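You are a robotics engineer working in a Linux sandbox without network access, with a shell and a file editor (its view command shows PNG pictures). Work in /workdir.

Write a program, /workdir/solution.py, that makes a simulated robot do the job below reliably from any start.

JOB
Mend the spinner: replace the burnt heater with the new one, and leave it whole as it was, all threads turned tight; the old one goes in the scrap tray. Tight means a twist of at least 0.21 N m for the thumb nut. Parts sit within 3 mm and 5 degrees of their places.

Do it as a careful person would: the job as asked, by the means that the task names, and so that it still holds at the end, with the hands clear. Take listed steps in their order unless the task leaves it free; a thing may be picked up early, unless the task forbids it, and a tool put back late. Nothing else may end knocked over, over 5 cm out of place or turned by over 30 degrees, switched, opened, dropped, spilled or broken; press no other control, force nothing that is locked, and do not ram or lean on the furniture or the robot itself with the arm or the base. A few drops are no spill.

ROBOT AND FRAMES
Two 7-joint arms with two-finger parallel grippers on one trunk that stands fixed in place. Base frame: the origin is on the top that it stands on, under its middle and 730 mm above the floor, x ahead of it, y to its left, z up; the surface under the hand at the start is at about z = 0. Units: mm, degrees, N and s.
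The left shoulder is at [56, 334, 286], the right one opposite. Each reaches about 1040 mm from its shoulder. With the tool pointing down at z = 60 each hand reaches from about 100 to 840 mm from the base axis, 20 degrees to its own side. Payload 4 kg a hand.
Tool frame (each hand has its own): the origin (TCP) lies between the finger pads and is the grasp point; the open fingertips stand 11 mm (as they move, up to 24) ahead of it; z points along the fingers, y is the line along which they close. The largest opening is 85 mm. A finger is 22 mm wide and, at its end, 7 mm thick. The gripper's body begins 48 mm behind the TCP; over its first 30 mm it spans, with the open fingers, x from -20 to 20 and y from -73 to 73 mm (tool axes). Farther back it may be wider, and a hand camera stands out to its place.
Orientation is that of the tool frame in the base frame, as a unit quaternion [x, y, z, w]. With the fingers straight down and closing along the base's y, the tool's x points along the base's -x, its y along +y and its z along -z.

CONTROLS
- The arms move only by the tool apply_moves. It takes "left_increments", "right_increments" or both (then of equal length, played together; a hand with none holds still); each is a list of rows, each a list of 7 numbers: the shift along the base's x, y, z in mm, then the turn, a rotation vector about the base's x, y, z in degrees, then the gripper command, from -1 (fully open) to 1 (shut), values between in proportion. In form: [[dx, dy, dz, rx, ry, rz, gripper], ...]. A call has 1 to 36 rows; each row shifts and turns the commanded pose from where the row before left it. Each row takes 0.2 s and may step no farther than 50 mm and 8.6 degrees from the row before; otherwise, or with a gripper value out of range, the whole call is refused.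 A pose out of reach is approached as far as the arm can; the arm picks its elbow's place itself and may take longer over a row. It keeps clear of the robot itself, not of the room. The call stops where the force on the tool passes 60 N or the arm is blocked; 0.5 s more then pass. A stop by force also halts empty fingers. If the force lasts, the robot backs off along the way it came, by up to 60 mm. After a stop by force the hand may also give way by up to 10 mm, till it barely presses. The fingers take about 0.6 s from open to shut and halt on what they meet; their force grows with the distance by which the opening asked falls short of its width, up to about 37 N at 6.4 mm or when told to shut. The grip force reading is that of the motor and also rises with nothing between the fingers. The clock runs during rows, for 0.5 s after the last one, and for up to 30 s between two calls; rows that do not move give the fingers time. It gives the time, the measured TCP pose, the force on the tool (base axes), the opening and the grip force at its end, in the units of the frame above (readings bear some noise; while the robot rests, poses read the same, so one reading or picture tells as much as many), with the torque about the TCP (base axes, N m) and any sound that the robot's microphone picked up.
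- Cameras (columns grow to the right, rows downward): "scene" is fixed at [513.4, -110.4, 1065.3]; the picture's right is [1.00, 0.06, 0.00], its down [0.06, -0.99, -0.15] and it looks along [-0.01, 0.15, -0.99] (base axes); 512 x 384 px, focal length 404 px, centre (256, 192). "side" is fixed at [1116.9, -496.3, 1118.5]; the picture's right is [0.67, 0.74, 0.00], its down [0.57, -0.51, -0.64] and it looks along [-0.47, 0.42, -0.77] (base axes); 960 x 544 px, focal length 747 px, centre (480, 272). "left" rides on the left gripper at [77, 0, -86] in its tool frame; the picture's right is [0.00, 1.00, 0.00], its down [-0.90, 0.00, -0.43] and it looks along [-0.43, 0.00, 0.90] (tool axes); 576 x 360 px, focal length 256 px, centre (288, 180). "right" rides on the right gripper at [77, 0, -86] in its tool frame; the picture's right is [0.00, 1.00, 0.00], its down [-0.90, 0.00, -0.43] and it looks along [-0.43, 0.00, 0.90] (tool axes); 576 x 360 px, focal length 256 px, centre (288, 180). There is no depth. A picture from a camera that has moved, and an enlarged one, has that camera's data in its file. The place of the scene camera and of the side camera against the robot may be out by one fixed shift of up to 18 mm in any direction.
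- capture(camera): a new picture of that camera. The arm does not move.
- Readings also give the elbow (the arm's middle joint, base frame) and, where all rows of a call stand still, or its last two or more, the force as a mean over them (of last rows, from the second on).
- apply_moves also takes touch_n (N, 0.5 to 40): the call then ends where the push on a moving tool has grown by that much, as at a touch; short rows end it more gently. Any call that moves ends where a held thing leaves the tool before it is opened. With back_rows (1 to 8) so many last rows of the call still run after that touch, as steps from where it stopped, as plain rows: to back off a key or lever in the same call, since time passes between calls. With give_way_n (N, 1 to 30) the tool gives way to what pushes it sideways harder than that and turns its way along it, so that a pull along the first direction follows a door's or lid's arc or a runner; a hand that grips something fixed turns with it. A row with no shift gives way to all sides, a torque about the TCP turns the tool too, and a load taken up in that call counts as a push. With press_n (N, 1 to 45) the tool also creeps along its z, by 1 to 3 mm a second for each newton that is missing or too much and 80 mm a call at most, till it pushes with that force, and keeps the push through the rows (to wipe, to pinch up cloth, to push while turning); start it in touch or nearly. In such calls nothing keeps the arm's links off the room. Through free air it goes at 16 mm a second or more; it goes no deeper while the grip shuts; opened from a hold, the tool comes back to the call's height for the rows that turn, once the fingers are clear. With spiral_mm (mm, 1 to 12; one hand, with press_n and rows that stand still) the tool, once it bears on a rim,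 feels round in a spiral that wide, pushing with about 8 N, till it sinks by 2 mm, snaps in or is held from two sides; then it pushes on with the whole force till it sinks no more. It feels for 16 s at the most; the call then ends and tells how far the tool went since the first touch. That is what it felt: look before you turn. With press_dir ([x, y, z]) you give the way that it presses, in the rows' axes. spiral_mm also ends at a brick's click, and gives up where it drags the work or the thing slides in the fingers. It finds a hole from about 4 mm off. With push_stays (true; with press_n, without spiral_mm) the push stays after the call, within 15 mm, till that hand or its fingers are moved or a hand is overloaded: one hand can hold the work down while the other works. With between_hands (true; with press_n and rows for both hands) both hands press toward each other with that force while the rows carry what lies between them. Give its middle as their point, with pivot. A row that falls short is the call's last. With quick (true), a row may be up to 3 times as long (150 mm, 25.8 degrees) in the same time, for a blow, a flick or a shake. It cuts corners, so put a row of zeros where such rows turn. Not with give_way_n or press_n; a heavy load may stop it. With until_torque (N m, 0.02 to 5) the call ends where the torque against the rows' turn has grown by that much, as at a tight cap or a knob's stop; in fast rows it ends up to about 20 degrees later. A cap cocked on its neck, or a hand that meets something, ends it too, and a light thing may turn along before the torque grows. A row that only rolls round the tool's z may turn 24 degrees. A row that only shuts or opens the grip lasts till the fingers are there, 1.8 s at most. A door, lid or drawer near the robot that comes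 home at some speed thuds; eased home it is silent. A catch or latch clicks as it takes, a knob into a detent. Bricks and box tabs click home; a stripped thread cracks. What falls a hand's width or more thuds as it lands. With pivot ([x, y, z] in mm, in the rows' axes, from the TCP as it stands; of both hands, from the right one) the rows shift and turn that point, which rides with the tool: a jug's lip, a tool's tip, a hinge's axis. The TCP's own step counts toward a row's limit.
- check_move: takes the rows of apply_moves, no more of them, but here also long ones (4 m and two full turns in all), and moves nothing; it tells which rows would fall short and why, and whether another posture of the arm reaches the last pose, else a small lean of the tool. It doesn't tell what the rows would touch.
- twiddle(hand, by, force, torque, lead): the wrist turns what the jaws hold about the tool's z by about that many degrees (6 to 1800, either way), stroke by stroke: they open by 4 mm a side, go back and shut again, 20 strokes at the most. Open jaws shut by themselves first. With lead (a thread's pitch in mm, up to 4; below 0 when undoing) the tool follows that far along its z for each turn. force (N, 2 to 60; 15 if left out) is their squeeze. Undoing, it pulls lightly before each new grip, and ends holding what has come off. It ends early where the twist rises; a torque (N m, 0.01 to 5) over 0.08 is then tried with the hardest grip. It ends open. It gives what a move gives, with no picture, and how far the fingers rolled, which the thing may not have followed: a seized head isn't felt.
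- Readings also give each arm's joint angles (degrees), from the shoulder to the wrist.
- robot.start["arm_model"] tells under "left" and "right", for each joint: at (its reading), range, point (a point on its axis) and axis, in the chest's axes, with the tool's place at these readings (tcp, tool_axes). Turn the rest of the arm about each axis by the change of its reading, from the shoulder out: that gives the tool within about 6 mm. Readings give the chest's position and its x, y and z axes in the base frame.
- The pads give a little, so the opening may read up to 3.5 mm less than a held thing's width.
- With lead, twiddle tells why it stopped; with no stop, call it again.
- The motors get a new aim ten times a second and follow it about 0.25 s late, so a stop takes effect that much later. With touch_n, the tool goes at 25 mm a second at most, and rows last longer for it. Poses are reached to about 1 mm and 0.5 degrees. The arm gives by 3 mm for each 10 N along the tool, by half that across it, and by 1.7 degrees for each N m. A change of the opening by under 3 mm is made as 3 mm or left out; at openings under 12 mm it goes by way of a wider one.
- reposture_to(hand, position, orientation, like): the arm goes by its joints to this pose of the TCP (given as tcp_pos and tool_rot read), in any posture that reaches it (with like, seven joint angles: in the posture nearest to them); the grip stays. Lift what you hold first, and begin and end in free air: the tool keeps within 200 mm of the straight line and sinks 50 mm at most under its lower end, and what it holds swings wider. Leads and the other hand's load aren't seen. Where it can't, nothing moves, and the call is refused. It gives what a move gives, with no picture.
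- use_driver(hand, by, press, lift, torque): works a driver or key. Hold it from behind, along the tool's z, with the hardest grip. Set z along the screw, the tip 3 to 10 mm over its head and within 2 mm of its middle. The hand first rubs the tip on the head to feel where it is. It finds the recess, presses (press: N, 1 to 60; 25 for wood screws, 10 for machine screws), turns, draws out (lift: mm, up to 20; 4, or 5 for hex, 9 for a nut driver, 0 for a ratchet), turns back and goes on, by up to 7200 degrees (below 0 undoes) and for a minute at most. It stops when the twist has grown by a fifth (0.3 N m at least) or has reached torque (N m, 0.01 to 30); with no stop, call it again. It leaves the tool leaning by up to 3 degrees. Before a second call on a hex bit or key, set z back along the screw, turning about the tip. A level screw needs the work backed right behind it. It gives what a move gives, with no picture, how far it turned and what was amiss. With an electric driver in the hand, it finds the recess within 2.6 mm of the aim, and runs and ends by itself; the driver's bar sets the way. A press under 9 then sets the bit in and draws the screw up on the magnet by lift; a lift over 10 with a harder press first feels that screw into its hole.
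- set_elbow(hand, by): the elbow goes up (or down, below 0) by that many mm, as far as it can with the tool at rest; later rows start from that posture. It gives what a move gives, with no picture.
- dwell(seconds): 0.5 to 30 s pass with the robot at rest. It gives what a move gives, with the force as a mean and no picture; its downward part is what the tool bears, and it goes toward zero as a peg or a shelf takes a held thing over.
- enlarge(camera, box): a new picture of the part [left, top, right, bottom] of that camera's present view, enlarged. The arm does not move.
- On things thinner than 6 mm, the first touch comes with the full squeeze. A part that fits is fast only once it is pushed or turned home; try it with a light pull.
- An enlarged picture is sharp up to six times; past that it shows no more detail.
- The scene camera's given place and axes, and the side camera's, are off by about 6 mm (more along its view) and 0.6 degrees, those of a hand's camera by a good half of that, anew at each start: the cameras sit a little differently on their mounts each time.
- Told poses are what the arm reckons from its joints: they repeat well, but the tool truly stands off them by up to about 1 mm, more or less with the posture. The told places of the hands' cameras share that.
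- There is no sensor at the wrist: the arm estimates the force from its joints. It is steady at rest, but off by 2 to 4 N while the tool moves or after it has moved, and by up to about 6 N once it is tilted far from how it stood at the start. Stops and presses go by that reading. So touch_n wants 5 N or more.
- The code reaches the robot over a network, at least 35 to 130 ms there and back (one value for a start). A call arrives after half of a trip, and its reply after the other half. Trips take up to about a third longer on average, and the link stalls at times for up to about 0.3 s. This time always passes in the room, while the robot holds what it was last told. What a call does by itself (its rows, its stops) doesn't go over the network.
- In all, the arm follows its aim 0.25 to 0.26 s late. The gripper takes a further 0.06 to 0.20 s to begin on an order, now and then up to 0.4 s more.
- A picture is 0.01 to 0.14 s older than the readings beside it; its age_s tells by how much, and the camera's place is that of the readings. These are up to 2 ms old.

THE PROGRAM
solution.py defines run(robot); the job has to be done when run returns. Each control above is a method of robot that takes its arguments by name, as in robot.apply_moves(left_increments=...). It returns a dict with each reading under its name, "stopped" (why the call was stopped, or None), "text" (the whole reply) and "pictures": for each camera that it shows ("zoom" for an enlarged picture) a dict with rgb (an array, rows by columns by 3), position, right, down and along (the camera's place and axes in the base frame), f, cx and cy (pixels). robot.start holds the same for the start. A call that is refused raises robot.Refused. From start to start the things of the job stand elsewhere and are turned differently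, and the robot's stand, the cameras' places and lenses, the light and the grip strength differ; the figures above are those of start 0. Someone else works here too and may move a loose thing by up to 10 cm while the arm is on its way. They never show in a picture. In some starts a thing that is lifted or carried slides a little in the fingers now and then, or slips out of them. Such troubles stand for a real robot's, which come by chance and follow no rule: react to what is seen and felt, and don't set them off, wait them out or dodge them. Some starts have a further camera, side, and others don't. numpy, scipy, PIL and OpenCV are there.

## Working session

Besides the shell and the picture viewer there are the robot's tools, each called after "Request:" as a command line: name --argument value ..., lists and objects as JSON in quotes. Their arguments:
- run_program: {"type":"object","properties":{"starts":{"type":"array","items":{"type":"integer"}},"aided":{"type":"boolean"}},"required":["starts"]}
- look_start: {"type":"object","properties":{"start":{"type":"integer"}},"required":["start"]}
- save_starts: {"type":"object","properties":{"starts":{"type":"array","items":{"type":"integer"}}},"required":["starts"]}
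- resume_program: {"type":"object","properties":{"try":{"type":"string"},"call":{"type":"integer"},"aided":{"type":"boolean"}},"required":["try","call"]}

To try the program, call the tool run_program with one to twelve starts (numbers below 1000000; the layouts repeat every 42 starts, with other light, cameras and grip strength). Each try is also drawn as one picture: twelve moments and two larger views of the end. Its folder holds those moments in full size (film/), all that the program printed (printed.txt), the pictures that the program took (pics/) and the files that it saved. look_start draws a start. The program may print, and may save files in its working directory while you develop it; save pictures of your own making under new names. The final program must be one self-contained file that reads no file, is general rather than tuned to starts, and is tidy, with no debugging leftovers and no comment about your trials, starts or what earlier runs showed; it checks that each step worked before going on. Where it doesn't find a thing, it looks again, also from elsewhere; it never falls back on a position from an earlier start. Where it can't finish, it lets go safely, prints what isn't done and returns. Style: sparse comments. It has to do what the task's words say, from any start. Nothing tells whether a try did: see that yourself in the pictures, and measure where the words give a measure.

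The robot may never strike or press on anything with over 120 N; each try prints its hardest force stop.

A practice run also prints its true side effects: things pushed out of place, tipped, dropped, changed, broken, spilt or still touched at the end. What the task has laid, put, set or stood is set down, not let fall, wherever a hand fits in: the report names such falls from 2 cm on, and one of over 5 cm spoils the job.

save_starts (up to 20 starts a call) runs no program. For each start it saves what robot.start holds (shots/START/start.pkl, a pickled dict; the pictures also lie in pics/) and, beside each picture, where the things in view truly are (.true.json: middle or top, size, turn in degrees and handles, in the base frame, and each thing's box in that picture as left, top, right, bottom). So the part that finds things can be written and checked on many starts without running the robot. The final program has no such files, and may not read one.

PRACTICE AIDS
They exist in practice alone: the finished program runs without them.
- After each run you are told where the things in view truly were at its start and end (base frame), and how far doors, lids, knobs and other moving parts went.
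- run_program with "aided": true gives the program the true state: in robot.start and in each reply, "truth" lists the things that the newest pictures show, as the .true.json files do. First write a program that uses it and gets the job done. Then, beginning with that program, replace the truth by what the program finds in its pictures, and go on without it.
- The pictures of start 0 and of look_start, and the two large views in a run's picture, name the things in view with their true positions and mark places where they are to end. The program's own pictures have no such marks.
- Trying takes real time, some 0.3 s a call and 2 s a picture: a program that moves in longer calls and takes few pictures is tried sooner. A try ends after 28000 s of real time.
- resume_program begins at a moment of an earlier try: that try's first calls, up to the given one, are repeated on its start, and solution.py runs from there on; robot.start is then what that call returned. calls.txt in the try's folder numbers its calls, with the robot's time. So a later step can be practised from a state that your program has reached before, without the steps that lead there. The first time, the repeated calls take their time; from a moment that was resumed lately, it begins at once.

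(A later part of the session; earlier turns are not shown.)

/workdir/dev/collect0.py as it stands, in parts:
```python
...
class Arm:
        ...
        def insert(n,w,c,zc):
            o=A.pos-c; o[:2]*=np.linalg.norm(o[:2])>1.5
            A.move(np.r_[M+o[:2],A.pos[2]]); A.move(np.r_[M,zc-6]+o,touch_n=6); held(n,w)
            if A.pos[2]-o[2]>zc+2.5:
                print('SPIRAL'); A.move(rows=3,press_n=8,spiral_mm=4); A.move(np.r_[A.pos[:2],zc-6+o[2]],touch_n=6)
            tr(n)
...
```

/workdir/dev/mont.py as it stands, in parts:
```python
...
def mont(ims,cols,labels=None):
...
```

```bash
cd /workdir; for s in 1 4 8; do echo == $s; grep -n -E "^t |TRUTH thumb" runs/012_start$s/printed.txt | sed -n '30,70p' | cut -c1-170; done
```

```text
== 1
52:t 73.5 [443.     4.   133.67 -18.91   0.     0.  ] at [442.7, 4.4, 131.8] F [0.7, -0.6, -0.9] Mz -0.17 w 42.2 [21.8, 41.1, -32.2, 87.8, 24.2, 58.0, 100.3] []
53:t 78.1 [ 443.      4.    133.67 -258.91    0.      0.  ] at [442.8, 4.5, 131.1] F [1.6, -0.6, 0.0] Mz -0.03 w 42.2 [59.4, 39.3, 30.7, 89.0, -22.7, 58.4, -101.1] []
54:t 79.3 [ 443.      4.    133.67 -258.91    0.      0.  ] at [443.4, 4.4, 131.5] F [1.0, -0.2, -0.7] Mz 0.03 w 27.2 [59.3, 39.2, 30.8, 89.0, -22.7, 58.4, -101.2] []
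55:t 83.8 [443.     4.   134.33 -18.91   0.     0.  ] at [442.6, 4.8, 132.2] F [-0.9, -0.2, 1.5] Mz -0.06 w 26.9 [22.2, 40.8, -31.5, 88.1, 23.6, 57.5, 101.2] []
56:t 85.0 [443.     4.   134.33 -18.91   0.     0.  ] at [443.1, 3.9, 131.6] F [-1.0, 0.0, -1.1] Mz 0.01 w 42.2 [22.2, 40.8, -31.4, 88.1, 23.6, 57.5, 101.0] []
57:t 89.5 [ 443.      4.    134.33 -258.91    0.      0.  ] at [442.9, 4.8, 131.8] F [-0.6, -0.5, -1.0] Mz -0.05 w 42.2 [60.0, 39.2, 31.5, 89.4, -23.1, 58.1, -101.2] []
58:t 90.5 [ 443.      4.    134.33 -258.91    0.      0.  ] at [443.4, 4.9, 131.8] F [1.9, 0.9, -1.3] Mz -0.03 w 26.9 [59.9, 39.2, 31.4, 89.3, -23.0, 58.0, -100.8] []
59:t 95.0 [443.     4.   135.   -18.91   0.     0.  ] at [443.5, 4.4, 132.3] F [-0.3, -1.2, 2.6] Mz -0.06 w 26.9 [22.1, 41.1, -32.1, 87.7, 24.3, 58.2, 100.5] []
60:t 96.0 [443.     4.   135.   -18.91   0.     0.  ] at [443.3, 4.5, 131.2] F [0.3, -0.4, -0.2] Mz -0.02 w 42.2 [22.1, 41.2, -32.0, 87.7, 24.3, 58.0, 100.5] []
61:t 100.6 [ 443.      4.    135.   -258.91    0.      0.  ] at [443.0, 4.4, 131.8] F [-0.4, -0.3, -0.3] Mz -0.13 w 42.2 [60.5, 39.5, 32.5, 89.1, -23.6, 58.7, -100.7] []
62:t 101.5 [ 443.      4.    135.   -258.91    0.      0.  ] at [443.4, 4.6, 131.6] F [0.6, -0.4, -0.6] Mz -0.12 w 26.9 [60.4, 39.5, 32.3, 89.0, -23.5, 58.6, -100.4] []
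63:t 106.1 [443.     4.   135.67 -18.91   0.     0.  ] at [443.1, 4.5, 132.3] F [-0.2, -1.3, 2.3] Mz 0.03 w 26.9 [22.1, 40.9, -31.6, 87.9, 23.5, 57.6, 101.1] []
64:t 107.0 [443.     4.   135.67 -18.91   0.     0.  ] at [442.9, 4.5, 131.3] F [0.0, -0.4, -1.3] Mz 0.11 w 42.2 [22.1, 41.0, -31.5, 88.0, 23.6, 57.5, 101.1] []
65:t 112.0 [ 442.9     4.5   131.3  -258.91    0.47    0.04] at [442.7, 4.4, 131.6] F [0.3, -0.7, -1.7] Mz -0.08 w 42.2 [59.8, 38.8, 31.3, 90.0, -23.5, 57.3, -100.2] []
66:t 113.1 [ 442.9     4.5   131.3  -258.91    0.47    0.04] at [443.2, 4.4, 131.7] F [0.3, -1.1, -1.9] Mz -0.14 w 26.9 [59.7, 38.8, 31.3, 90.0, -23.5, 57.3, -100.2] []
67:t 117.7 [443.     4.   136.33 -18.91   0.47   0.04] at [443.2, 4.6, 132.7] F [1.2, 1.2, -15.8] Mz -0.02 w 26.9 [22.3, 41.0, -31.6, 87.5, 23.7, 58.3, 101.0] []
68:t 119.9 [443.     4.   136.33 -18.91   0.47   0.04] at [443.3, 4.7, 132.8] F [0.5, -1.2, -1.4] Mz -0.03 w 42.2 [22.3, 41.0, -31.6, 87.5, 23.7, 58.3, 101.0] []
69:t 124.4 [ 443.      4.    136.33 -258.91    0.47    0.04] at [443.2, 4.6, 137.7] F [0.3, 0.1, -1.6] Mz 0.03 w 42.2 [59.5, 38.2, 30.9, 89.6, -22.8, 58.0, -100.9] []
70:t 125.8 [ 443.      4.    136.33 -258.91    0.47    0.04] at [443.4, 4.2, 137.4] F [1.2, 0.0, -0.7] Mz -0.03 w 27.2 [59.4, 38.2, 30.9, 89.6, -22.8, 57.9, -100.8] []
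71:t 130.4 [443.     4.   137.   -18.91   0.47   0.04] at [443.1, 4.6, 138.0] F [0.2, -0.6, -1.1] Mz 0.04 w 27.2 [22.0, 40.7, -32.1, 87.2, 23.7, 59.1, 100.9] []
72:t 131.8 [443.     4.   142.   -18.91   0.47   0.04] at [443.1, 4.6, 138.0] F [2.0, 1.5, -10.9] Mz 0.07 w 27.2 [22.0, 40.7, -32.1, 87.2, 23.7, 59.0, 100.9] []
73:   TRUTH thumb nut [443.   4. 120.] 0 -33.0
74:t 132.6 [443.     4.   137.   -19.     0.13   0.09] at [443.1, 4.6, 138.0] F [1.1, 2.2, -11.1] Mz 0.06 w 27.2 [21.9, 40.7, -32.2, 87.2, 23.7, 59.0, 100.9] []
75:t 134.2 [443.     4.   137.   -19.     0.13   0.09] at [443.1, 4.6, 138.1] F [0.5, -0.8, -0.9] Mz 0.04 w 42.2 [22.0, 40.7, -32.1, 87.2, 23.7, 59.0, 100.9] []
76:t 138.7 [ 443.      4.    137.   -258.91    0.13    0.09] at [442.7, 4.0, 141.2] F [1.5, -1.1, -0.5] Mz -0.03 w 42.2 [59.1, 38.0, 30.3, 88.9, -21.7, 58.9, -101.8] []
77:t 139.7 [ 442.7     4.    141.2  -258.97    0.31    0.19] at [443.2, 4.1, 141.2] F [2.8, -1.2, 0.1] Mz -0.12 w 27.2 [59.1, 38.0, 30.3, 88.9, -21.7, 58.8, -101.8] []
78:t 144.4 [443.     4.   137.67 -18.91   0.31   0.19] at [442.6, 4.7, 141.5] F [-2.1, -0.5, 6.3] Mz -0.23 w 27.2 [21.1, 40.7, -33.3, 87.0, 23.9, 59.5, 101.4] []
79:t 145.8 [443.     4.   142.67 -18.91   0.31   0.19] at [442.4, 4.6, 141.5] F [-0.6, -0.1, -1.0] Mz -0.14 w 27.2 [21.2, 40.6, -33.1, 87.0, 23.8, 59.5, 101.0] []
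80:   TRUTH thumb nut [443.   4. 120.] 1 -153.0
81:t 146.6 [443.     4.   137.67 -18.91   0.31   0.19] at [442.8, 4.9, 141.4] F [-1.7, -1.4, 5.8] Mz -0.14 w 27.2 [21.4, 40.6, -33.0, 87.1, 23.9, 59.4, 100.8] []
82:t 148.0 [443.     4.   137.67 -18.91   0.31   0.19] at [442.8, 4.8, 141.4] F [-0.1, 0.3, -1.4] Mz -0.11 w 42.2 [21.4, 40.6, -33.0, 87.0, 23.9, 59.5, 100.7] []
83:t 152.5 [ 443.      4.    137.67 -258.91    0.31    0.19] at [443.2, 3.4, 137.1] F [0.8, 0.0, -1.5] Mz -0.14 w 42.2 [58.9, 38.4, 30.2, 89.0, -22.1, 58.6, -101.8] []
84:t 154.2 [ 443.      4.    137.67 -258.91    0.31    0.19] at [443.2, 3.6, 136.9] F [-0.4, -0.6, -1.3] Mz -0.11 w 27.2 [58.8, 38.4, 30.0, 89.0, -22.0, 58.6, -101.4] []
85:t 158.7 [443.     4.   138.33 -18.91   0.31   0.19] at [442.7, 3.9, 136.9] F [-0.4, 1.7, -0.3] Mz -0.26 w 27.2 [20.8, 40.8, -33.4, 87.8, 24.2, 58.3, 100.8] []
86:t 160.1 [443.     4.   143.33 -18.91   0.31   0.19] at [442.7, 3.6, 141.3] F [0.4, 0.3, -1.1] Mz -0.1 w 27.2 [20.8, 40.4, -33.5, 87.6, 24.0, 58.9, 100.8] []
87:   TRUTH thumb nut [443.   4. 124.] 1 87.0
88:t 160.9 [443.     4.   155.   -18.91   0.31   0.19] at [442.5, 3.6, 153.5] F [-0.9, -0.3, -2.1] Mz -0.1 w 27.2 [20.5, 39.5, -34.0, 86.7, 23.4, 60.5, 101.2] []
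89:t 164.5 [ 443.      4.    155.   -138.91    0.31    0.19] at [442.5, 4.3, 154.1] F [-0.2, -0.5, -1.6] Mz -0.18 w 27.2 [38.8, 34.9, -3.3, 87.3, 2.0, 57.4, -1.4] []
90:   TRUTH thumb nut [442.   4. 137.] 1 -33.0
92:t 165.5 [ 393.26  -39.38  155.   -138.91    0.31    0.19] at [392.9, -40.1, 153.7] F [0.5, 0.3, -0.9] Mz -0.12 w 27.2 [38.0, 27.5, -3.9, 101.1, 2.0, 51.0, -1.4] []
93:t 166.4 [ 393.26  -39.38   85.   -138.91    0.31    0.19] at [392.8, -39.5, 82.8] F [-0.4, -1.4, -1.3] Mz -0.16 w 27.2 [38.3, 34.6, -3.6, 105.4, 2.8, 39.7, -2.2] []
== 4
52:t 78.4 [ 267.   -136.    133.67  -16.86    0.      0.  ] at [266.4, -135.9, 131.5] F [-4.2, -0.4, 0.8] Mz 0.25 w 41.9 [15.5, 16.8, -33.4, 129.4, 15.3, 37.6, 102.9] []
53:t 83.1 [ 267.   -136.    133.67 -256.86    0.      0.  ] at [266.4, -136.1, 131.5] F [-2.6, -0.4, 1.7] Mz 0.14 w 41.9 [58.7, 13.4, 18.5, 131.0, -6.9, 36.3, -112.3] []
54:t 84.8 [ 267.   -136.    133.67 -256.86    0.      0.  ] at [267.0, -135.7, 131.8] F [-0.5, -0.6, 1.6] Mz 0.11 w 27.2 [58.7, 13.5, 18.5, 131.0, -6.8, 36.2, -112.5] []
55:t 89.3 [ 267.   -136.    134.33  -16.86    0.      0.  ] at [267.6, -135.7, 132.5] F [0.5, -0.8, 1.0] Mz -0.02 w 27.2 [15.7, 16.7, -33.0, 129.2, 15.0, 37.8, 103.6] []
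56:t 90.3 [ 267.   -136.    134.33  -16.86    0.      0.  ] at [266.2, -135.9, 132.3] F [-1.9, -0.6, 0.9] Mz 0.08 w 41.9 [15.9, 16.6, -33.0, 129.3, 14.9, 37.8, 103.3] []
57:t 95.0 [ 267.   -136.    134.33 -256.86    0.      0.  ] at [266.5, -135.8, 132.1] F [-1.9, -0.5, 1.6] Mz 0.11 w 41.9 [59.0, 13.4, 18.8, 130.9, -7.0, 36.4, -112.2] []
58:t 96.9 [ 267.   -136.    134.33 -256.86    0.      0.  ] at [266.9, -135.5, 132.0] F [0.1, -0.6, 1.7] Mz 0.1 w 27.2 [59.0, 13.4, 18.9, 130.9, -7.0, 36.4, -112.3] []
59:t 101.5 [ 267.   -136.    135.    -16.86    0.      0.  ] at [267.4, -135.9, 132.8] F [-1.5, -0.6, 3.5] Mz 0.0 w 27.2 [14.8, 16.8, -34.2, 129.2, 15.7, 38.0, 102.6] []
60:t 102.5 [ 267.   -136.    135.    -16.86    0.      0.  ] at [266.3, -135.7, 131.9] F [-2.8, -0.3, 1.8] Mz 0.1 w 41.9 [15.0, 16.9, -34.2, 129.3, 15.7, 37.9, 102.4] []
61:t 107.1 [ 267.   -136.    135.   -256.86    0.      0.  ] at [266.7, -135.9, 131.9] F [-0.9, 0.8, 1.8] Mz 0.04 w 41.9 [60.7, 13.4, 21.0, 131.2, -7.9, 36.2, -111.1] []
62:t 108.3 [ 267.   -136.    135.   -256.86    0.      0.  ] at [267.1, -135.7, 132.3] F [-0.3, 0.7, 1.9] Mz 0.08 w 27.2 [60.7, 13.4, 21.0, 131.2, -7.8, 36.2, -111.0] []
63:t 112.8 [ 267.   -136.    135.67  -16.86    0.      0.  ] at [267.2, -136.1, 132.7] F [0.0, -1.3, 3.6] Mz -0.02 w 27.2 [16.1, 16.6, -32.7, 129.2, 15.0, 37.9, 103.4] []
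64:t 114.0 [ 267.   -136.    135.67  -16.86    0.      0.  ] at [266.1, -135.9, 131.4] F [-2.0, -0.9, 1.1] Mz 0.05 w 41.9 [16.3, 16.6, -32.6, 129.4, 15.1, 37.6, 103.1] []
65:t 118.7 [ 266.1  -135.9   131.4  -256.86   -0.36   -0.06] at [266.8, -135.3, 132.0] F [-3.0, -2.2, 0.6] Mz 0.1 w 41.9 [59.5, 13.8, 19.1, 130.5, -6.6, 37.0, -112.6] []
66:t 119.7 [ 266.1  -135.9   131.4  -256.86   -0.36   -0.06] at [266.9, -135.3, 132.0] F [-2.2, -2.1, 1.0] Mz 0.17 w 27.2 [59.6, 13.8, 19.2, 130.5, -6.6, 37.0, -112.7] []
67:t 124.3 [ 267.   -136.    136.33  -16.86   -0.36   -0.06] at [267.5, -136.0, 132.9] F [1.9, 1.0, -9.4] Mz 0.0 w 26.9 [17.1, 16.1, -31.0, 129.4, 13.7, 37.5, 105.2] []
68:t 125.9 [ 267.   -136.    136.33  -16.86   -0.36   -0.06] at [267.5, -136.0, 132.9] F [-1.4, 0.7, -1.7] Mz 0.02 w 41.9 [17.0, 16.2, -31.1, 129.4, 13.8, 37.5, 105.3] []
69:t 130.5 [ 267.   -136.    136.33 -256.86   -0.36   -0.06] at [266.3, -136.0, 136.3] F [-1.7, 0.5, -0.8] Mz 0.05 w 41.9 [58.6, 13.1, 18.2, 130.1, -6.1, 38.1, -113.0] []
70:t 131.6 [ 267.   -136.    136.33 -256.86   -0.36   -0.06] at [266.9, -135.8, 136.2] F [-0.2, 0.5, -0.1] Mz 0.18 w 27.2 [58.6, 13.1, 18.2, 130.0, -6.1, 38.1, -113.0] []
71:t 136.2 [ 267.   -136.    137.    -16.86   -0.36   -0.06] at [266.7, -135.8, 136.7] F [-0.6, 1.1, 5.1] Mz -0.1 w 27.2 [15.2, 15.8, -33.2, 129.0, 13.9, 38.4, 104.8] []
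72:t 137.6 [ 267.   -136.    142.    -16.86   -0.36   -0.06] at [267.0, -135.9, 136.9] F [1.5, 3.3, -9.4] Mz -0.04 w 27.2 [15.1, 15.8, -33.3, 129.0, 13.9, 38.5, 104.8] []
73:   TRUTH thumb nut [ 267. -136.  120.] 0 -91.0
74:t 138.4 [ 267.   -136.    137.    -16.91    0.      0.  ] at [267.0, -135.9, 136.9] F [1.5, 3.2, -9.5] Mz -0.03 w 27.2 [15.1, 15.8, -33.3, 129.0, 13.9, 38.5, 104.8] []
75:t 139.8 [ 267.   -136.    137.    -16.91    0.      0.  ] at [266.9, -135.9, 136.8] F [-2.0, 1.1, 1.6] Mz -0.09 w 41.9 [15.2, 15.9, -33.3, 129.0, 13.9, 38.5, 104.6] []
76:t 144.4 [ 267.   -136.    137.   -256.86    0.      0.  ] at [266.6, -136.0, 140.6] F [-4.1, -0.8, 1.1] Mz 0.08 w 41.9 [55.1, 11.9, 14.1, 130.3, -4.5, 37.9, -114.8] []
77:t 145.6 [ 267.   -136.    137.   -256.86    0.      0.  ] at [266.9, -136.0, 140.6] F [-2.5, -0.7, 1.4] Mz 0.12 w 27.2 [55.1, 11.9, 14.1, 130.2, -4.5, 37.9, -114.7] []
78:t 150.2 [ 267.   -136.    137.67  -16.86    0.      0.  ] at [266.8, -135.9, 140.7] F [0.3, -1.9, -0.4] Mz 0.09 w 27.2 [14.1, 15.5, -34.6, 128.6, 14.0, 39.4, 104.4] []
79:t 151.5 [ 267.   -136.    142.67  -16.86    0.      0.  ] at [266.5, -136.0, 145.3] F [-1.9, -1.7, -1.9] Mz 0.04 w 27.2 [13.5, 14.8, -35.0, 128.2, 13.1, 40.4, 105.2] [
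80:   TRUTH thumb nut [ 266. -136.  124.] 0 149.0
81:t 152.4 [ 267.   -136.    155.    -16.86    0.      0.  ] at [266.3, -136.0, 158.2] F [-2.9, -1.0, -0.3] Mz 0.06 w 27.2 [12.2, 13.0, -35.9, 127.0, 11.2, 43.0, 107.2] [
82:t 156.0 [ 267.   -136.    155.   -136.86    0.      0.  ] at [266.6, -136.0, 158.5] F [-1.3, -0.9, -1.3] Mz 0.12 w 27.2 [30.4, 10.4, -14.1, 127.6, 3.5, 42.2, -3.6] []
83:   TRUTH thumb nut [ 266. -136.  137.] 0 29.0
85:t 157.0 [ 218.84 -181.13  155.   -136.86    0.      0.  ] at [218.2, -181.0, 157.8] F [-1.1, 1.5, -0.8] Mz 0.14 w 27.2 [28.4, 2.1, -14.6, 137.5, 0.5, 40.2, -0.2] []
86:t 158.0 [ 218.84 -181.13   85.   -136.86    0.      0.  ] at [218.4, -181.5, 88.3] F [-2.2, -0.4, 1.9] Mz 0.01 w 27.2 [32.5, 15.4, -12.1, 144.6, 8.7, 20.3, -9.0] []
87:t 160.9 [ 218.84 -181.13   68.   -136.86    0.      0.  ] at [219.3, -180.4, 78.3] F [-1.3, 0.1, 4.5] Mz 0.12 w 27.2 [6.4, 24.4, -46.3, 144.4, 44.9, 24.7, -48.8] ["sto
88:t 162.0 [ 218.84 -181.13   78.3  -136.86    0.      0.  ] at [218.3, -180.6, 78.2] F [-1.3, 0.0, 2.7] Mz 0.15 w 49.9 [6.5, 24.3, -46.2, 144.5, 44.9, 24.6, -48.9] []
89:t 163.2 [ 218.84 -181.13  160.   -136.86    0.      0.  ] at [218.4, -181.7, 159.6] F [-0.9, 0.5, 1.3] Mz -0.01 w 50.6 [-27.6, 11.1, -77.2, 136.2, 16.1, 42.2, -18.2] [
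90:t 164.3 [ 267.   -136.    160.   -136.86    0.      0.  ] at [266.6, -135.6, 160.1] F [-2.3, -0.7, 3.2] Mz 0.11 w 50.6 [-9.0, 21.6, -65.0, 126.1, 26.4, 47.6, -29.7] []
91:t 165.3 [ 267.   -136.    160.   -136.86    0.      0.  ] at [266.3, -136.1, 160.2] F [-2.7, -0.4, 3.3] Mz 0.13 w 55.0 [-9.1, 21.4, -65.1, 126.3, 26.4, 47.4, -29.7] []
92:t 166.3 [ 267.   -136.    114.   -136.86    0.      0.  ] at [266.6, -135.9, 113.9] F [-2.5, 0.8, 2.4] Mz 0.08 w 55.0 [0.2, 26.5, -55.4, 130.5, 35.2, 39.1, -37.9] []
93:t 167.5 [ 267.   -136.    114.   -136.86    0.      0.  ] at [266.4, -136.0, 114.0] F [-1.6, 1.1, 2.5] Mz 0.2 w 33.9 [0.3, 26.4, -55.3, 130.6, 35.1, 39.0, -38.2] []
== 8
52:t 74.7 [438.     7.   133.67 -18.28   0.     0.  ] at [437.6, 5.9, 131.9] F [0.0, 0.7, -0.1] Mz 0.07 w 42.5 [22.5, 40.7, -32.0, 88.5, 24.2, 57.7, 100.5] []
53:t 79.4 [ 438.      7.    133.67 -258.28    0.      0.  ] at [437.9, 6.1, 132.2] F [0.0, 1.3, -0.6] Mz 0.12 w 42.5 [60.3, 38.7, 31.0, 90.0, -22.5, 57.6, -101.1] []
54:t 80.6 [ 438.      7.    133.67 -258.28    0.      0.  ] at [438.0, 6.3, 132.4] F [0.0, 2.1, -0.1] Mz 0.1 w 28.0 [60.4, 38.7, 31.0, 90.0, -22.5, 57.6, -101.1] []
55:t 85.1 [438.     7.   134.33 -18.28   0.     0.  ] at [437.5, 6.7, 133.1] F [-2.2, 1.0, 1.0] Mz 0.01 w 28.0 [22.7, 40.5, -31.7, 88.5, 23.8, 57.5, 101.1] []
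56:t 86.1 [438.     7.   134.33 -18.28   0.     0.  ] at [438.0, 5.9, 132.2] F [-0.4, 0.3, 0.4] Mz -0.04 w 42.5 [22.8, 40.6, -31.5, 88.5, 23.8, 57.5, 100.8] []
57:t 90.6 [ 438.      7.    134.33 -258.28    0.      0.  ] at [437.8, 6.6, 132.0] F [-0.6, -0.5, 1.3] Mz 0.05 w 42.5 [60.6, 38.8, 31.5, 90.1, -23.1, 57.6, -100.7] []
58:t 91.6 [ 438.      7.    134.33 -258.28    0.      0.  ] at [437.9, 6.5, 132.0] F [-0.5, -0.3, 1.4] Mz 0.04 w 27.5 [60.6, 38.8, 31.5, 90.0, -23.1, 57.6, -100.7] []
59:t 96.2 [438.     7.   135.   -18.28   0.     0.  ] at [437.5, 6.7, 132.3] F [-1.0, -0.3, -1.6] Mz -0.06 w 27.5 [22.5, 40.8, -32.1, 88.4, 24.3, 57.7, 100.4] []
60:t 97.3 [438.     7.   135.   -18.28   0.     0.  ] at [437.6, 6.7, 132.2] F [-0.7, -0.1, -1.8] Mz -0.08 w 42.5 [22.5, 40.8, -32.1, 88.4, 24.3, 57.7, 100.4] []
61:t 102.0 [ 438.      7.    135.   -258.28    0.      0.  ] at [437.5, 6.2, 131.8] F [-1.5, -0.5, 1.4] Mz 0.07 w 42.5 [60.1, 38.6, 30.7, 90.1, -22.5, 57.4, -100.9] []
62:t 103.1 [ 438.      7.    135.   -258.28    0.      0.  ] at [438.1, 6.1, 132.0] F [-0.5, -0.4, 0.4] Mz 0.05 w 27.5 [60.2, 38.6, 30.8, 90.1, -22.5, 57.4, -101.1] []
63:t 107.7 [438.     7.   135.67 -18.28   0.     0.  ] at [437.2, 6.9, 132.4] F [-1.6, 2.4, 2.8] Mz 0.04 w 27.5 [22.9, 40.5, -31.4, 88.6, 23.8, 57.4, 101.0] []
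64:t 108.7 [438.     7.   135.67 -18.28   0.     0.  ] at [437.8, 6.0, 132.1] F [0.4, 0.0, -0.1] Mz 0.07 w 42.5 [22.9, 40.4, -31.2, 88.6, 23.7, 57.3, 100.7] []
65:t 113.2 [ 438.      7.    135.67 -258.28    0.      0.  ] at [437.6, 6.0, 131.6] F [-0.1, 0.2, -0.1] Mz 0.08 w 42.5 [60.4, 38.9, 31.4, 89.9, -23.2, 58.0, -100.5] []
66:t 114.4 [ 437.6     6.    131.6  -258.39    0.29    0.36] at [438.0, 6.3, 132.2] F [1.0, 1.2, 1.5] Mz 0.05 w 27.5 [60.5, 38.8, 31.5, 89.9, -23.1, 57.9, -100.7] []
67:t 119.1 [438.     7.   136.33 -18.28   0.29   0.36] at [437.5, 6.7, 133.0] F [-0.5, 0.5, -8.5] Mz 0.1 w 27.5 [22.3, 41.0, -32.0, 87.7, 23.5, 58.5, 101.3] []
68:t 121.1 [438.     7.   136.33 -18.28   0.29   0.36] at [437.5, 6.7, 133.0] F [-1.4, -0.7, 0.1] Mz 0.09 w 42.5 [22.4, 41.0, -32.0, 87.7, 23.4, 58.5, 101.2] []
69:t 125.7 [ 438.      7.    136.33 -258.28    0.29    0.36] at [437.6, 6.3, 136.2] F [-1.4, 0.6, 1.1] Mz 0.07 w 42.5 [60.3, 38.3, 30.9, 89.7, -22.2, 58.1, -101.4] []
70:t 126.8 [ 438.      7.    136.33 -258.28    0.29    0.36] at [437.9, 6.8, 136.2] F [0.7, 0.0, 1.1] Mz 0.0 w 28.0 [60.3, 38.4, 30.9, 89.6, -22.2, 58.2, -101.4] []
71:t 131.4 [438.     7.   137.   -18.28   0.29   0.36] at [438.1, 6.8, 136.8] F [-0.4, 0.6, 2.6] Mz 0.06 w 27.5 [22.1, 40.8, -32.5, 87.4, 23.7, 59.0, 101.1] []
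72:t 132.8 [438.     7.   142.   -18.28   0.29   0.36] at [438.1, 6.4, 140.4] F [-1.0, 1.8, -1.6] Mz 0.02 w 27.5 [22.0, 40.5, -32.7, 87.2, 23.5, 59.5, 101.3] []
73:   TRUTH thumb nut [438.   6. 123.] 0 16.0
74:t 133.6 [438.     7.   155.   -18.28   0.29   0.36] at [438.2, 6.4, 154.0] F [0.8, 0.3, -0.3] Mz 0.06 w 27.5 [21.7, 39.6, -33.2, 86.2, 22.9, 61.4, 101.7] []
75:t 137.2 [ 438.      7.    155.   -138.28    0.29    0.36] at [437.7, 7.3, 154.1] F [-1.0, 0.4, 0.7] Mz 0.12 w 27.5 [39.7, 34.7, -2.8, 87.7, 1.6, 57.3, -0.7] []
76:   TRUTH thumb nut [438.   7. 137.] 0 -103.0
78:t 138.2 [ 388.74  -36.92  155.   -138.28    0.29    0.36] at [388.4, -37.7, 154.2] F [-0.9, -0.2, 0.0] Mz 0.13 w 27.5 [38.7, 27.3, -3.5, 101.5, 1.4, 50.8, -0.7] []
79:t 139.1 [ 388.74  -36.92   85.   -138.28    0.29    0.36] at [388.6, -37.5, 83.9] F [0.1, 0.8, -1.9] Mz 0.01 w 27.5 [39.8, 34.2, -2.0, 105.8, 1.0, 39.6, -0.2] []
80:t 140.4 [ 388.74  -36.92   68.   -138.28    0.29    0.36] at [388.6, -37.9, 74.8] F [-1.5, 0.2, 0.0] Mz 0.09 w 27.5 [39.8, 35.2, -2.0, 106.3, 1.1, 38.2, -0.2] ["stoppe
81:t 141.6 [ 388.74  -36.92   74.8  -138.28    0.29    0.36] at [388.6, -37.9, 74.7] F [-1.1, 0.4, -0.4] Mz 0.1 w 50.5 [39.8, 35.2, -2.0, 106.3, 1.1, 38.2, -0.2] []
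82:t 142.6 [ 388.74  -36.92  160.   -138.28    0.29    0.36] at [388.8, -38.1, 159.8] F [-1.3, 0.3, 1.3] Mz -0.03 w 50.5 [39.3, 26.7, -2.6, 101.1, 0.9, 51.7, -0.1] []
83:t 143.6 [ 438.      7.    160.   -138.28    0.29    0.36] at [437.7, 6.5, 159.3] F [-2.5, -0.5, 0.0] Mz 0.08 w 50.5 [39.8, 34.4, -2.3, 87.1, 1.0, 58.3, -0.3] []
84:t 144.6 [ 438.      7.    160.   -138.28    0.29    0.36] at [437.4, 6.0, 159.2] F [-1.8, -0.8, 0.1] Mz 0.05 w 55.5 [39.8, 34.3, -2.4, 87.4, 1.0, 58.1, -0.3] []
85:t 145.6 [ 438.      7.    114.   -138.28    0.29    0.36] at [437.9, 7.0, 113.9] F [0.3, -0.1, 0.6] Mz 0.1 w 55.5 [39.8, 38.0, -2.3, 90.3, 1.2, 51.5, -0.4] []
86:t 147.2 [ 438.      7.    114.   -138.28    0.29    0.36] at [437.6, 6.8, 113.9] F [-0.1, -0.3, 0.9] Mz 0.06 w 34.0 [39.8, 37.9, -2.4, 90.4, 1.2, 51.5, -0.4] []
89:t 149.1 [ 438.      7.    160.   -138.28    0.29    0.36] at [437.5, 5.9, 160.0] F [-0.7, 1.2, -1.6] Mz 0.02 w 34.0 [39.6, 34.2, -2.6, 87.4, 1.2, 58.2, -0.4] []
92:t 150.1 [ 488.76   52.25  160.   -138.28    0.29    0.36] at [488.8, 51.5, 159.5] F [-1.2, -0.6, -0.8] Mz 0.13 w 34.0 [40.1, 42.8, -2.3, 70.9, 1.2, 66.3, -0.2] []
93:t 151.0 [ 488.76   52.25   95.   -138.28    0.29    0.36] at [488.7, 51.8, 95.4] F [-1.3, -0.2, 0.0] Mz 0.01 w 34.0 [40.1, 47.0, -2.3, 75.5, 1.5, 57.3, -0.4] []
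94:t 152.6 [ 488.76   52.25   75.   -138.28    0.29    0.36] at [488.9, 52.3, 83.8] F [-1.4, 0.2, 0.7] Mz 0.21 w 34.0 [40.1, 47.9, -2.3, 75.9, 1.5, 55.9, -0.5] ["stopped 
95:t 153.6 [ 488.76   52.25   83.8  -138.28    0.29    0.36] at [488.9, 52.3, 83.8] F [-1.4, 0.3, 0.3] Mz 0.21 w 60.0 [40.1, 47.9, -2.3, 75.9, 1.5, 55.9, -0.5] []
96:t 154.7 [ 488.76   52.25  160.   -138.28    0.29    0.36] at [488.2, 51.6, 160.2] F [-0.8, 0.9, 0.9] Mz 0.02 w 60.0 [40.0, 42.6, -2.7, 71.2, 1.5, 65.9, -0.5] []
98:t 156.4 [ 438.      7.    160.   -138.28    0.29    0.36] at [438.0, 6.2, 159.7] F [-0.5, -0.8, 0.6] Mz 0.11 w 60.0 [39.2, 34.3, -3.2, 87.3, 1.6, 58.2, -0.7] []
```

```bash
cd /workdir; grep -o "fingers rolled.*" runs/006_start0/printed.txt | cut -c1-400; sed -n 1,12p runs/013_start0/calls.txt | cut -c1-300; ls runs/013_start0; sed -n 40,60p runs/006_start0/solution.py
```

```text
fingers rolled: -720.0', 'strokes: 5'] 103.07686138153076
fingers rolled: -720.0', 'strokes: 5'] 93.65955877304077
fingers rolled: -601.0', 'strokes: 6'] 90.84986734390259
fingers rolled: -356.0', 'strokes: 6'] 83.12484383583069
fingers rolled: -720.0', 'strokes: 6'] 88.40356707572937
fingers rolled: -367.0', 'strokes: 6'] 82.71384286880493
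fingers rolled: -720.0', 'strokes: 6'] 88.73728156089783
fingers rolled: -720.0', 'strokes: 6'] 92.9507954120636
fingers rolled: -604.0', 'strokes: 6', 'stopped: the grip shut on nothing'] 99.98728942871094
1 1.0 s apply_moves
2 2.5 s apply_moves
3 3.3 s apply_moves
4 3.3 s capture
5 11.1 s reposture_to
6 12.9 s apply_moves
7 12.9 s capture
8 13.7 s apply_moves
9 15.3 s apply_moves
10 16.1 s apply_moves
11 17.2 s dwell
12 17.2 s capture
calls.txt
film
film.png
log.txt
pics
printed.txt
solution.py
        print('snap',name,p['rgb'].shape,p['f'],p['cx'],p['cy'],'%.1fs'%(time.time()-t))
        return p
def opening(w): return 1-2*w/85.
def short(r,h): 
    return [l for l in r['text'].split('\n') if not l.startswith(('left','chest','right_joint','right_elbow'))]
def run(robot):
    b=B(robot)
    h='right'
    for i in range(12):
        t=time.time()
        r=b.note(robot.twiddle(hand=h,by=-720,lead=-1.0,force=30)); print(short(r,h),time.time()-t)
        b.snap(h,'a%d'%i,[160,150,416,310]); print(b.truth.get('thumb nut'))
        if r['right_gripper_width']<31: break
    b.g[h]=opening(22)
    b.go(h,b.pos(h)+[0,0,30],n=4)
    b.snap(h,'b0'); b.snap(h,'b0z',[160,150,416,310]); print(b.truth.get('thumb nut'))
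```

```bash
cd /workdir; cat dev/mont.py; cat > dev/mp.py <<'EOF'
import sys,pickle,glob,os
sys.path.insert(0,'dev')
from mont import mont
import numpy as np, cv2
cols=int(sys.argv[1]); fs=sys.argv[2:]
ims=[cv2.resize(np.array(pickle.load(open(f,'rb'))['pic']['rgb']),(576,360)) for f in fs]
mont(ims,cols,[f.split('runs/')[-1] for f in fs])
EOF
python3 dev/mp.py 3 runs/012_start1/{002,004,009,011,015,016,017,019,020,021,023,024}*.pkl
```

```text
import sys,pickle,numpy as np,cv2
from PIL import Image
def mont(ims,cols,labels=None):
    h=max(i.shape[0] for i in ims); w=max(i.shape[1] for i in ims)
    rows=(len(ims)+cols-1)//cols
    M=np.zeros((rows*h,cols*w,3),np.uint8)
    for k,i in enumerate(ims):
        i=np.ascontiguousarray(i).copy()
        if labels: cv2.putText(i,str(labels[k]),(3,16),0,0.55,(255,0,255),2)
        M[k//cols*h:k//cols*h+i.shape[0],k%cols*w:k%cols*w+i.shape[1]]=i
    return M
if __name__=='__main__':
    cam=sys.argv[1]; cols=int(sys.argv[2]); ss=[int(a) for a in sys.argv[3:]]
    ims=[pickle.load(open(f'shots/{s}/start.pkl','rb'))['pictures'][cam]['rgb'] for s in ss]
    Image.fromarray(mont(ims,cols,ss)).save('dev/m.png')
```

View /workdir/dev/m.png

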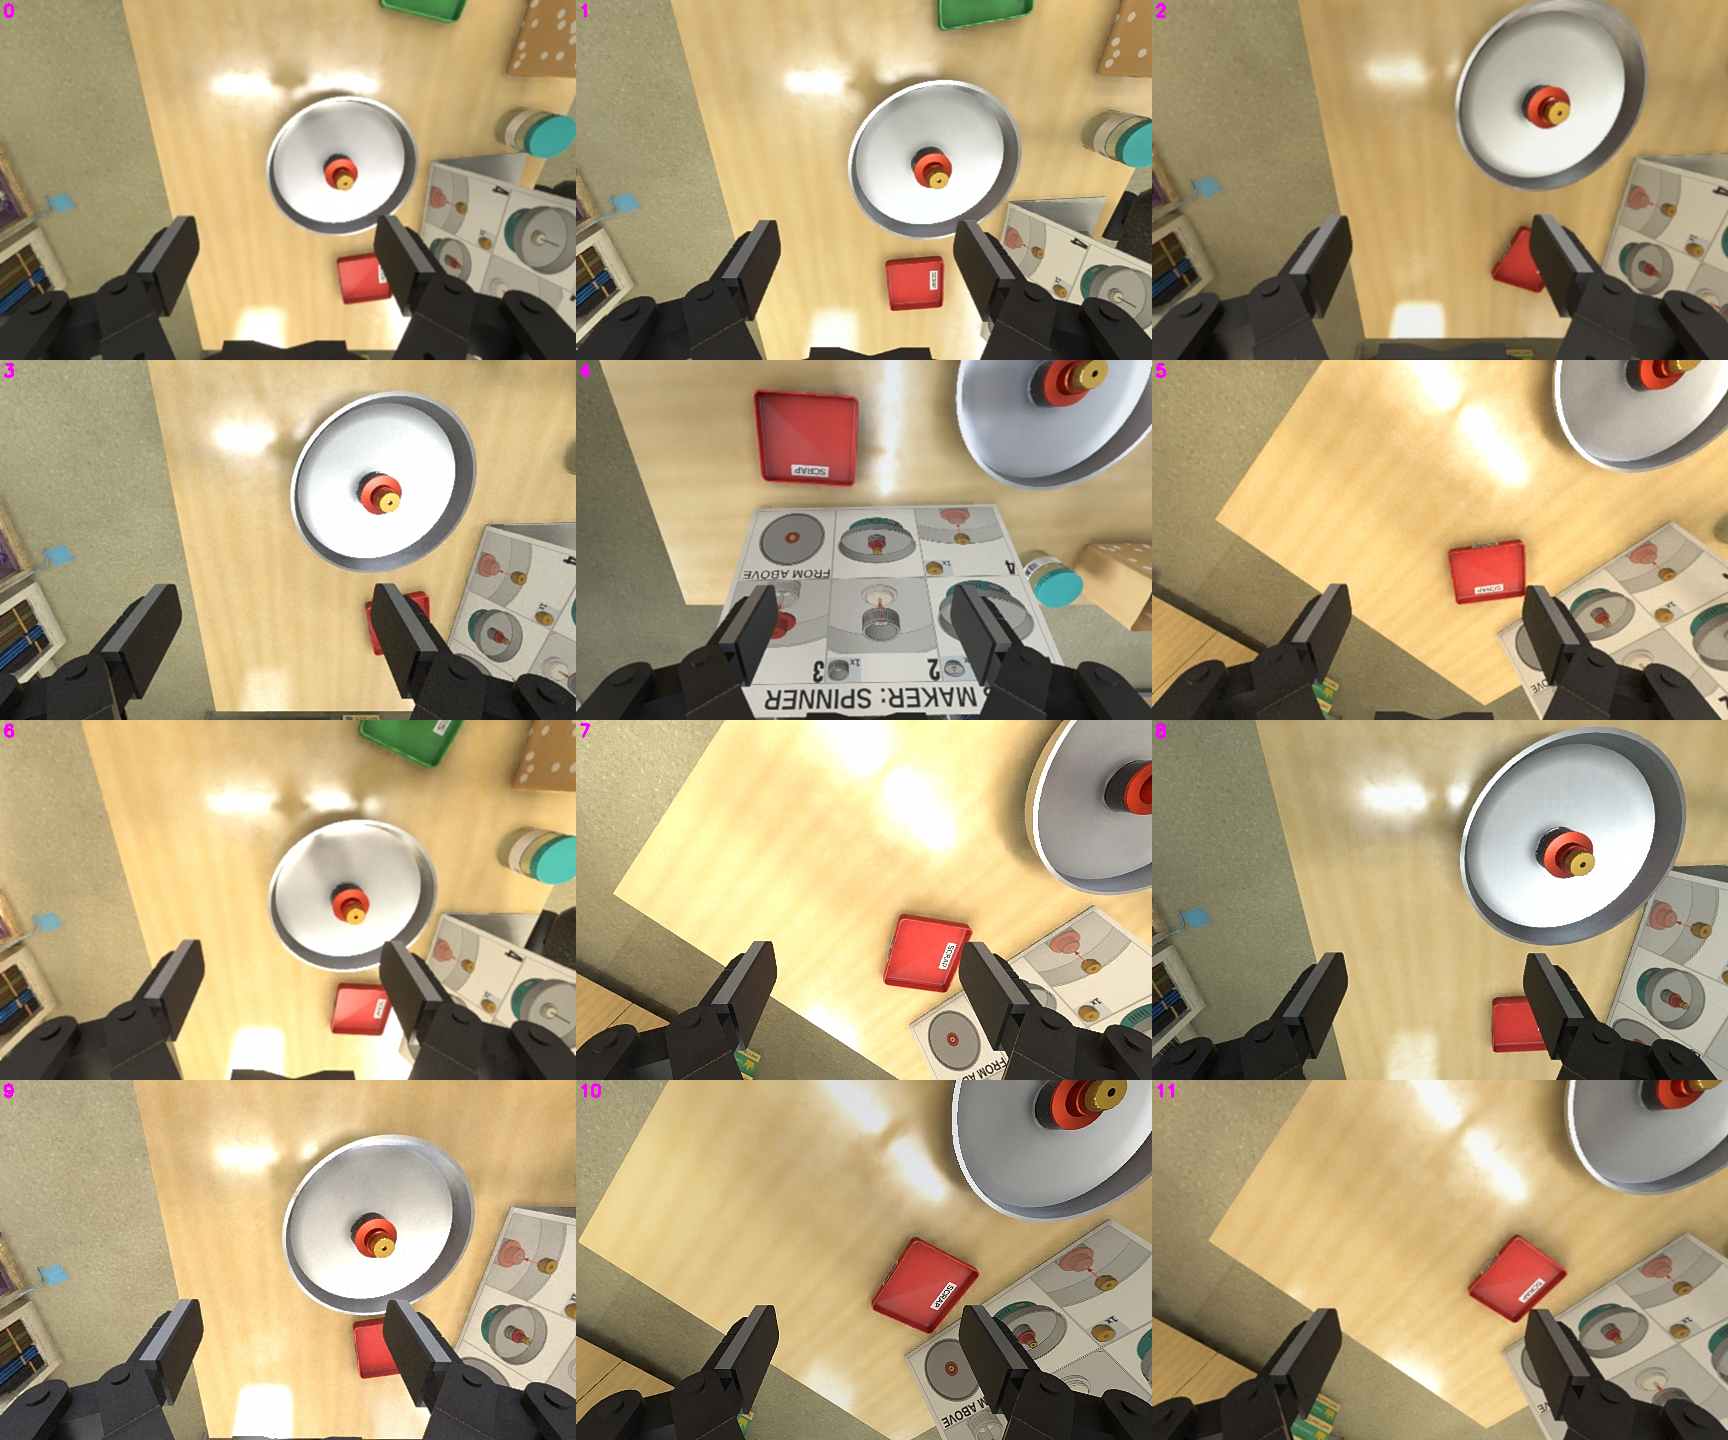

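```bash
cd /workdir; sed -i 's/^mont(ims,cols,\(.*\))$/cv2.imwrite("dev\/m.png",mont(ims,cols,\1)[...,::-1])/' dev/mp.py; python3 dev/mp.py 3 runs/012_start1/{002,004,009,011,015,016,017,019,020,021,023,024}*.pkl; cp dev/m.png dev/m1.png;  python3 dev/mp.py 3 runs/012_start1/{027,028,029,030,032,033,034,036,037,040,041,057}*.pkl
```

```text
(no output)
```

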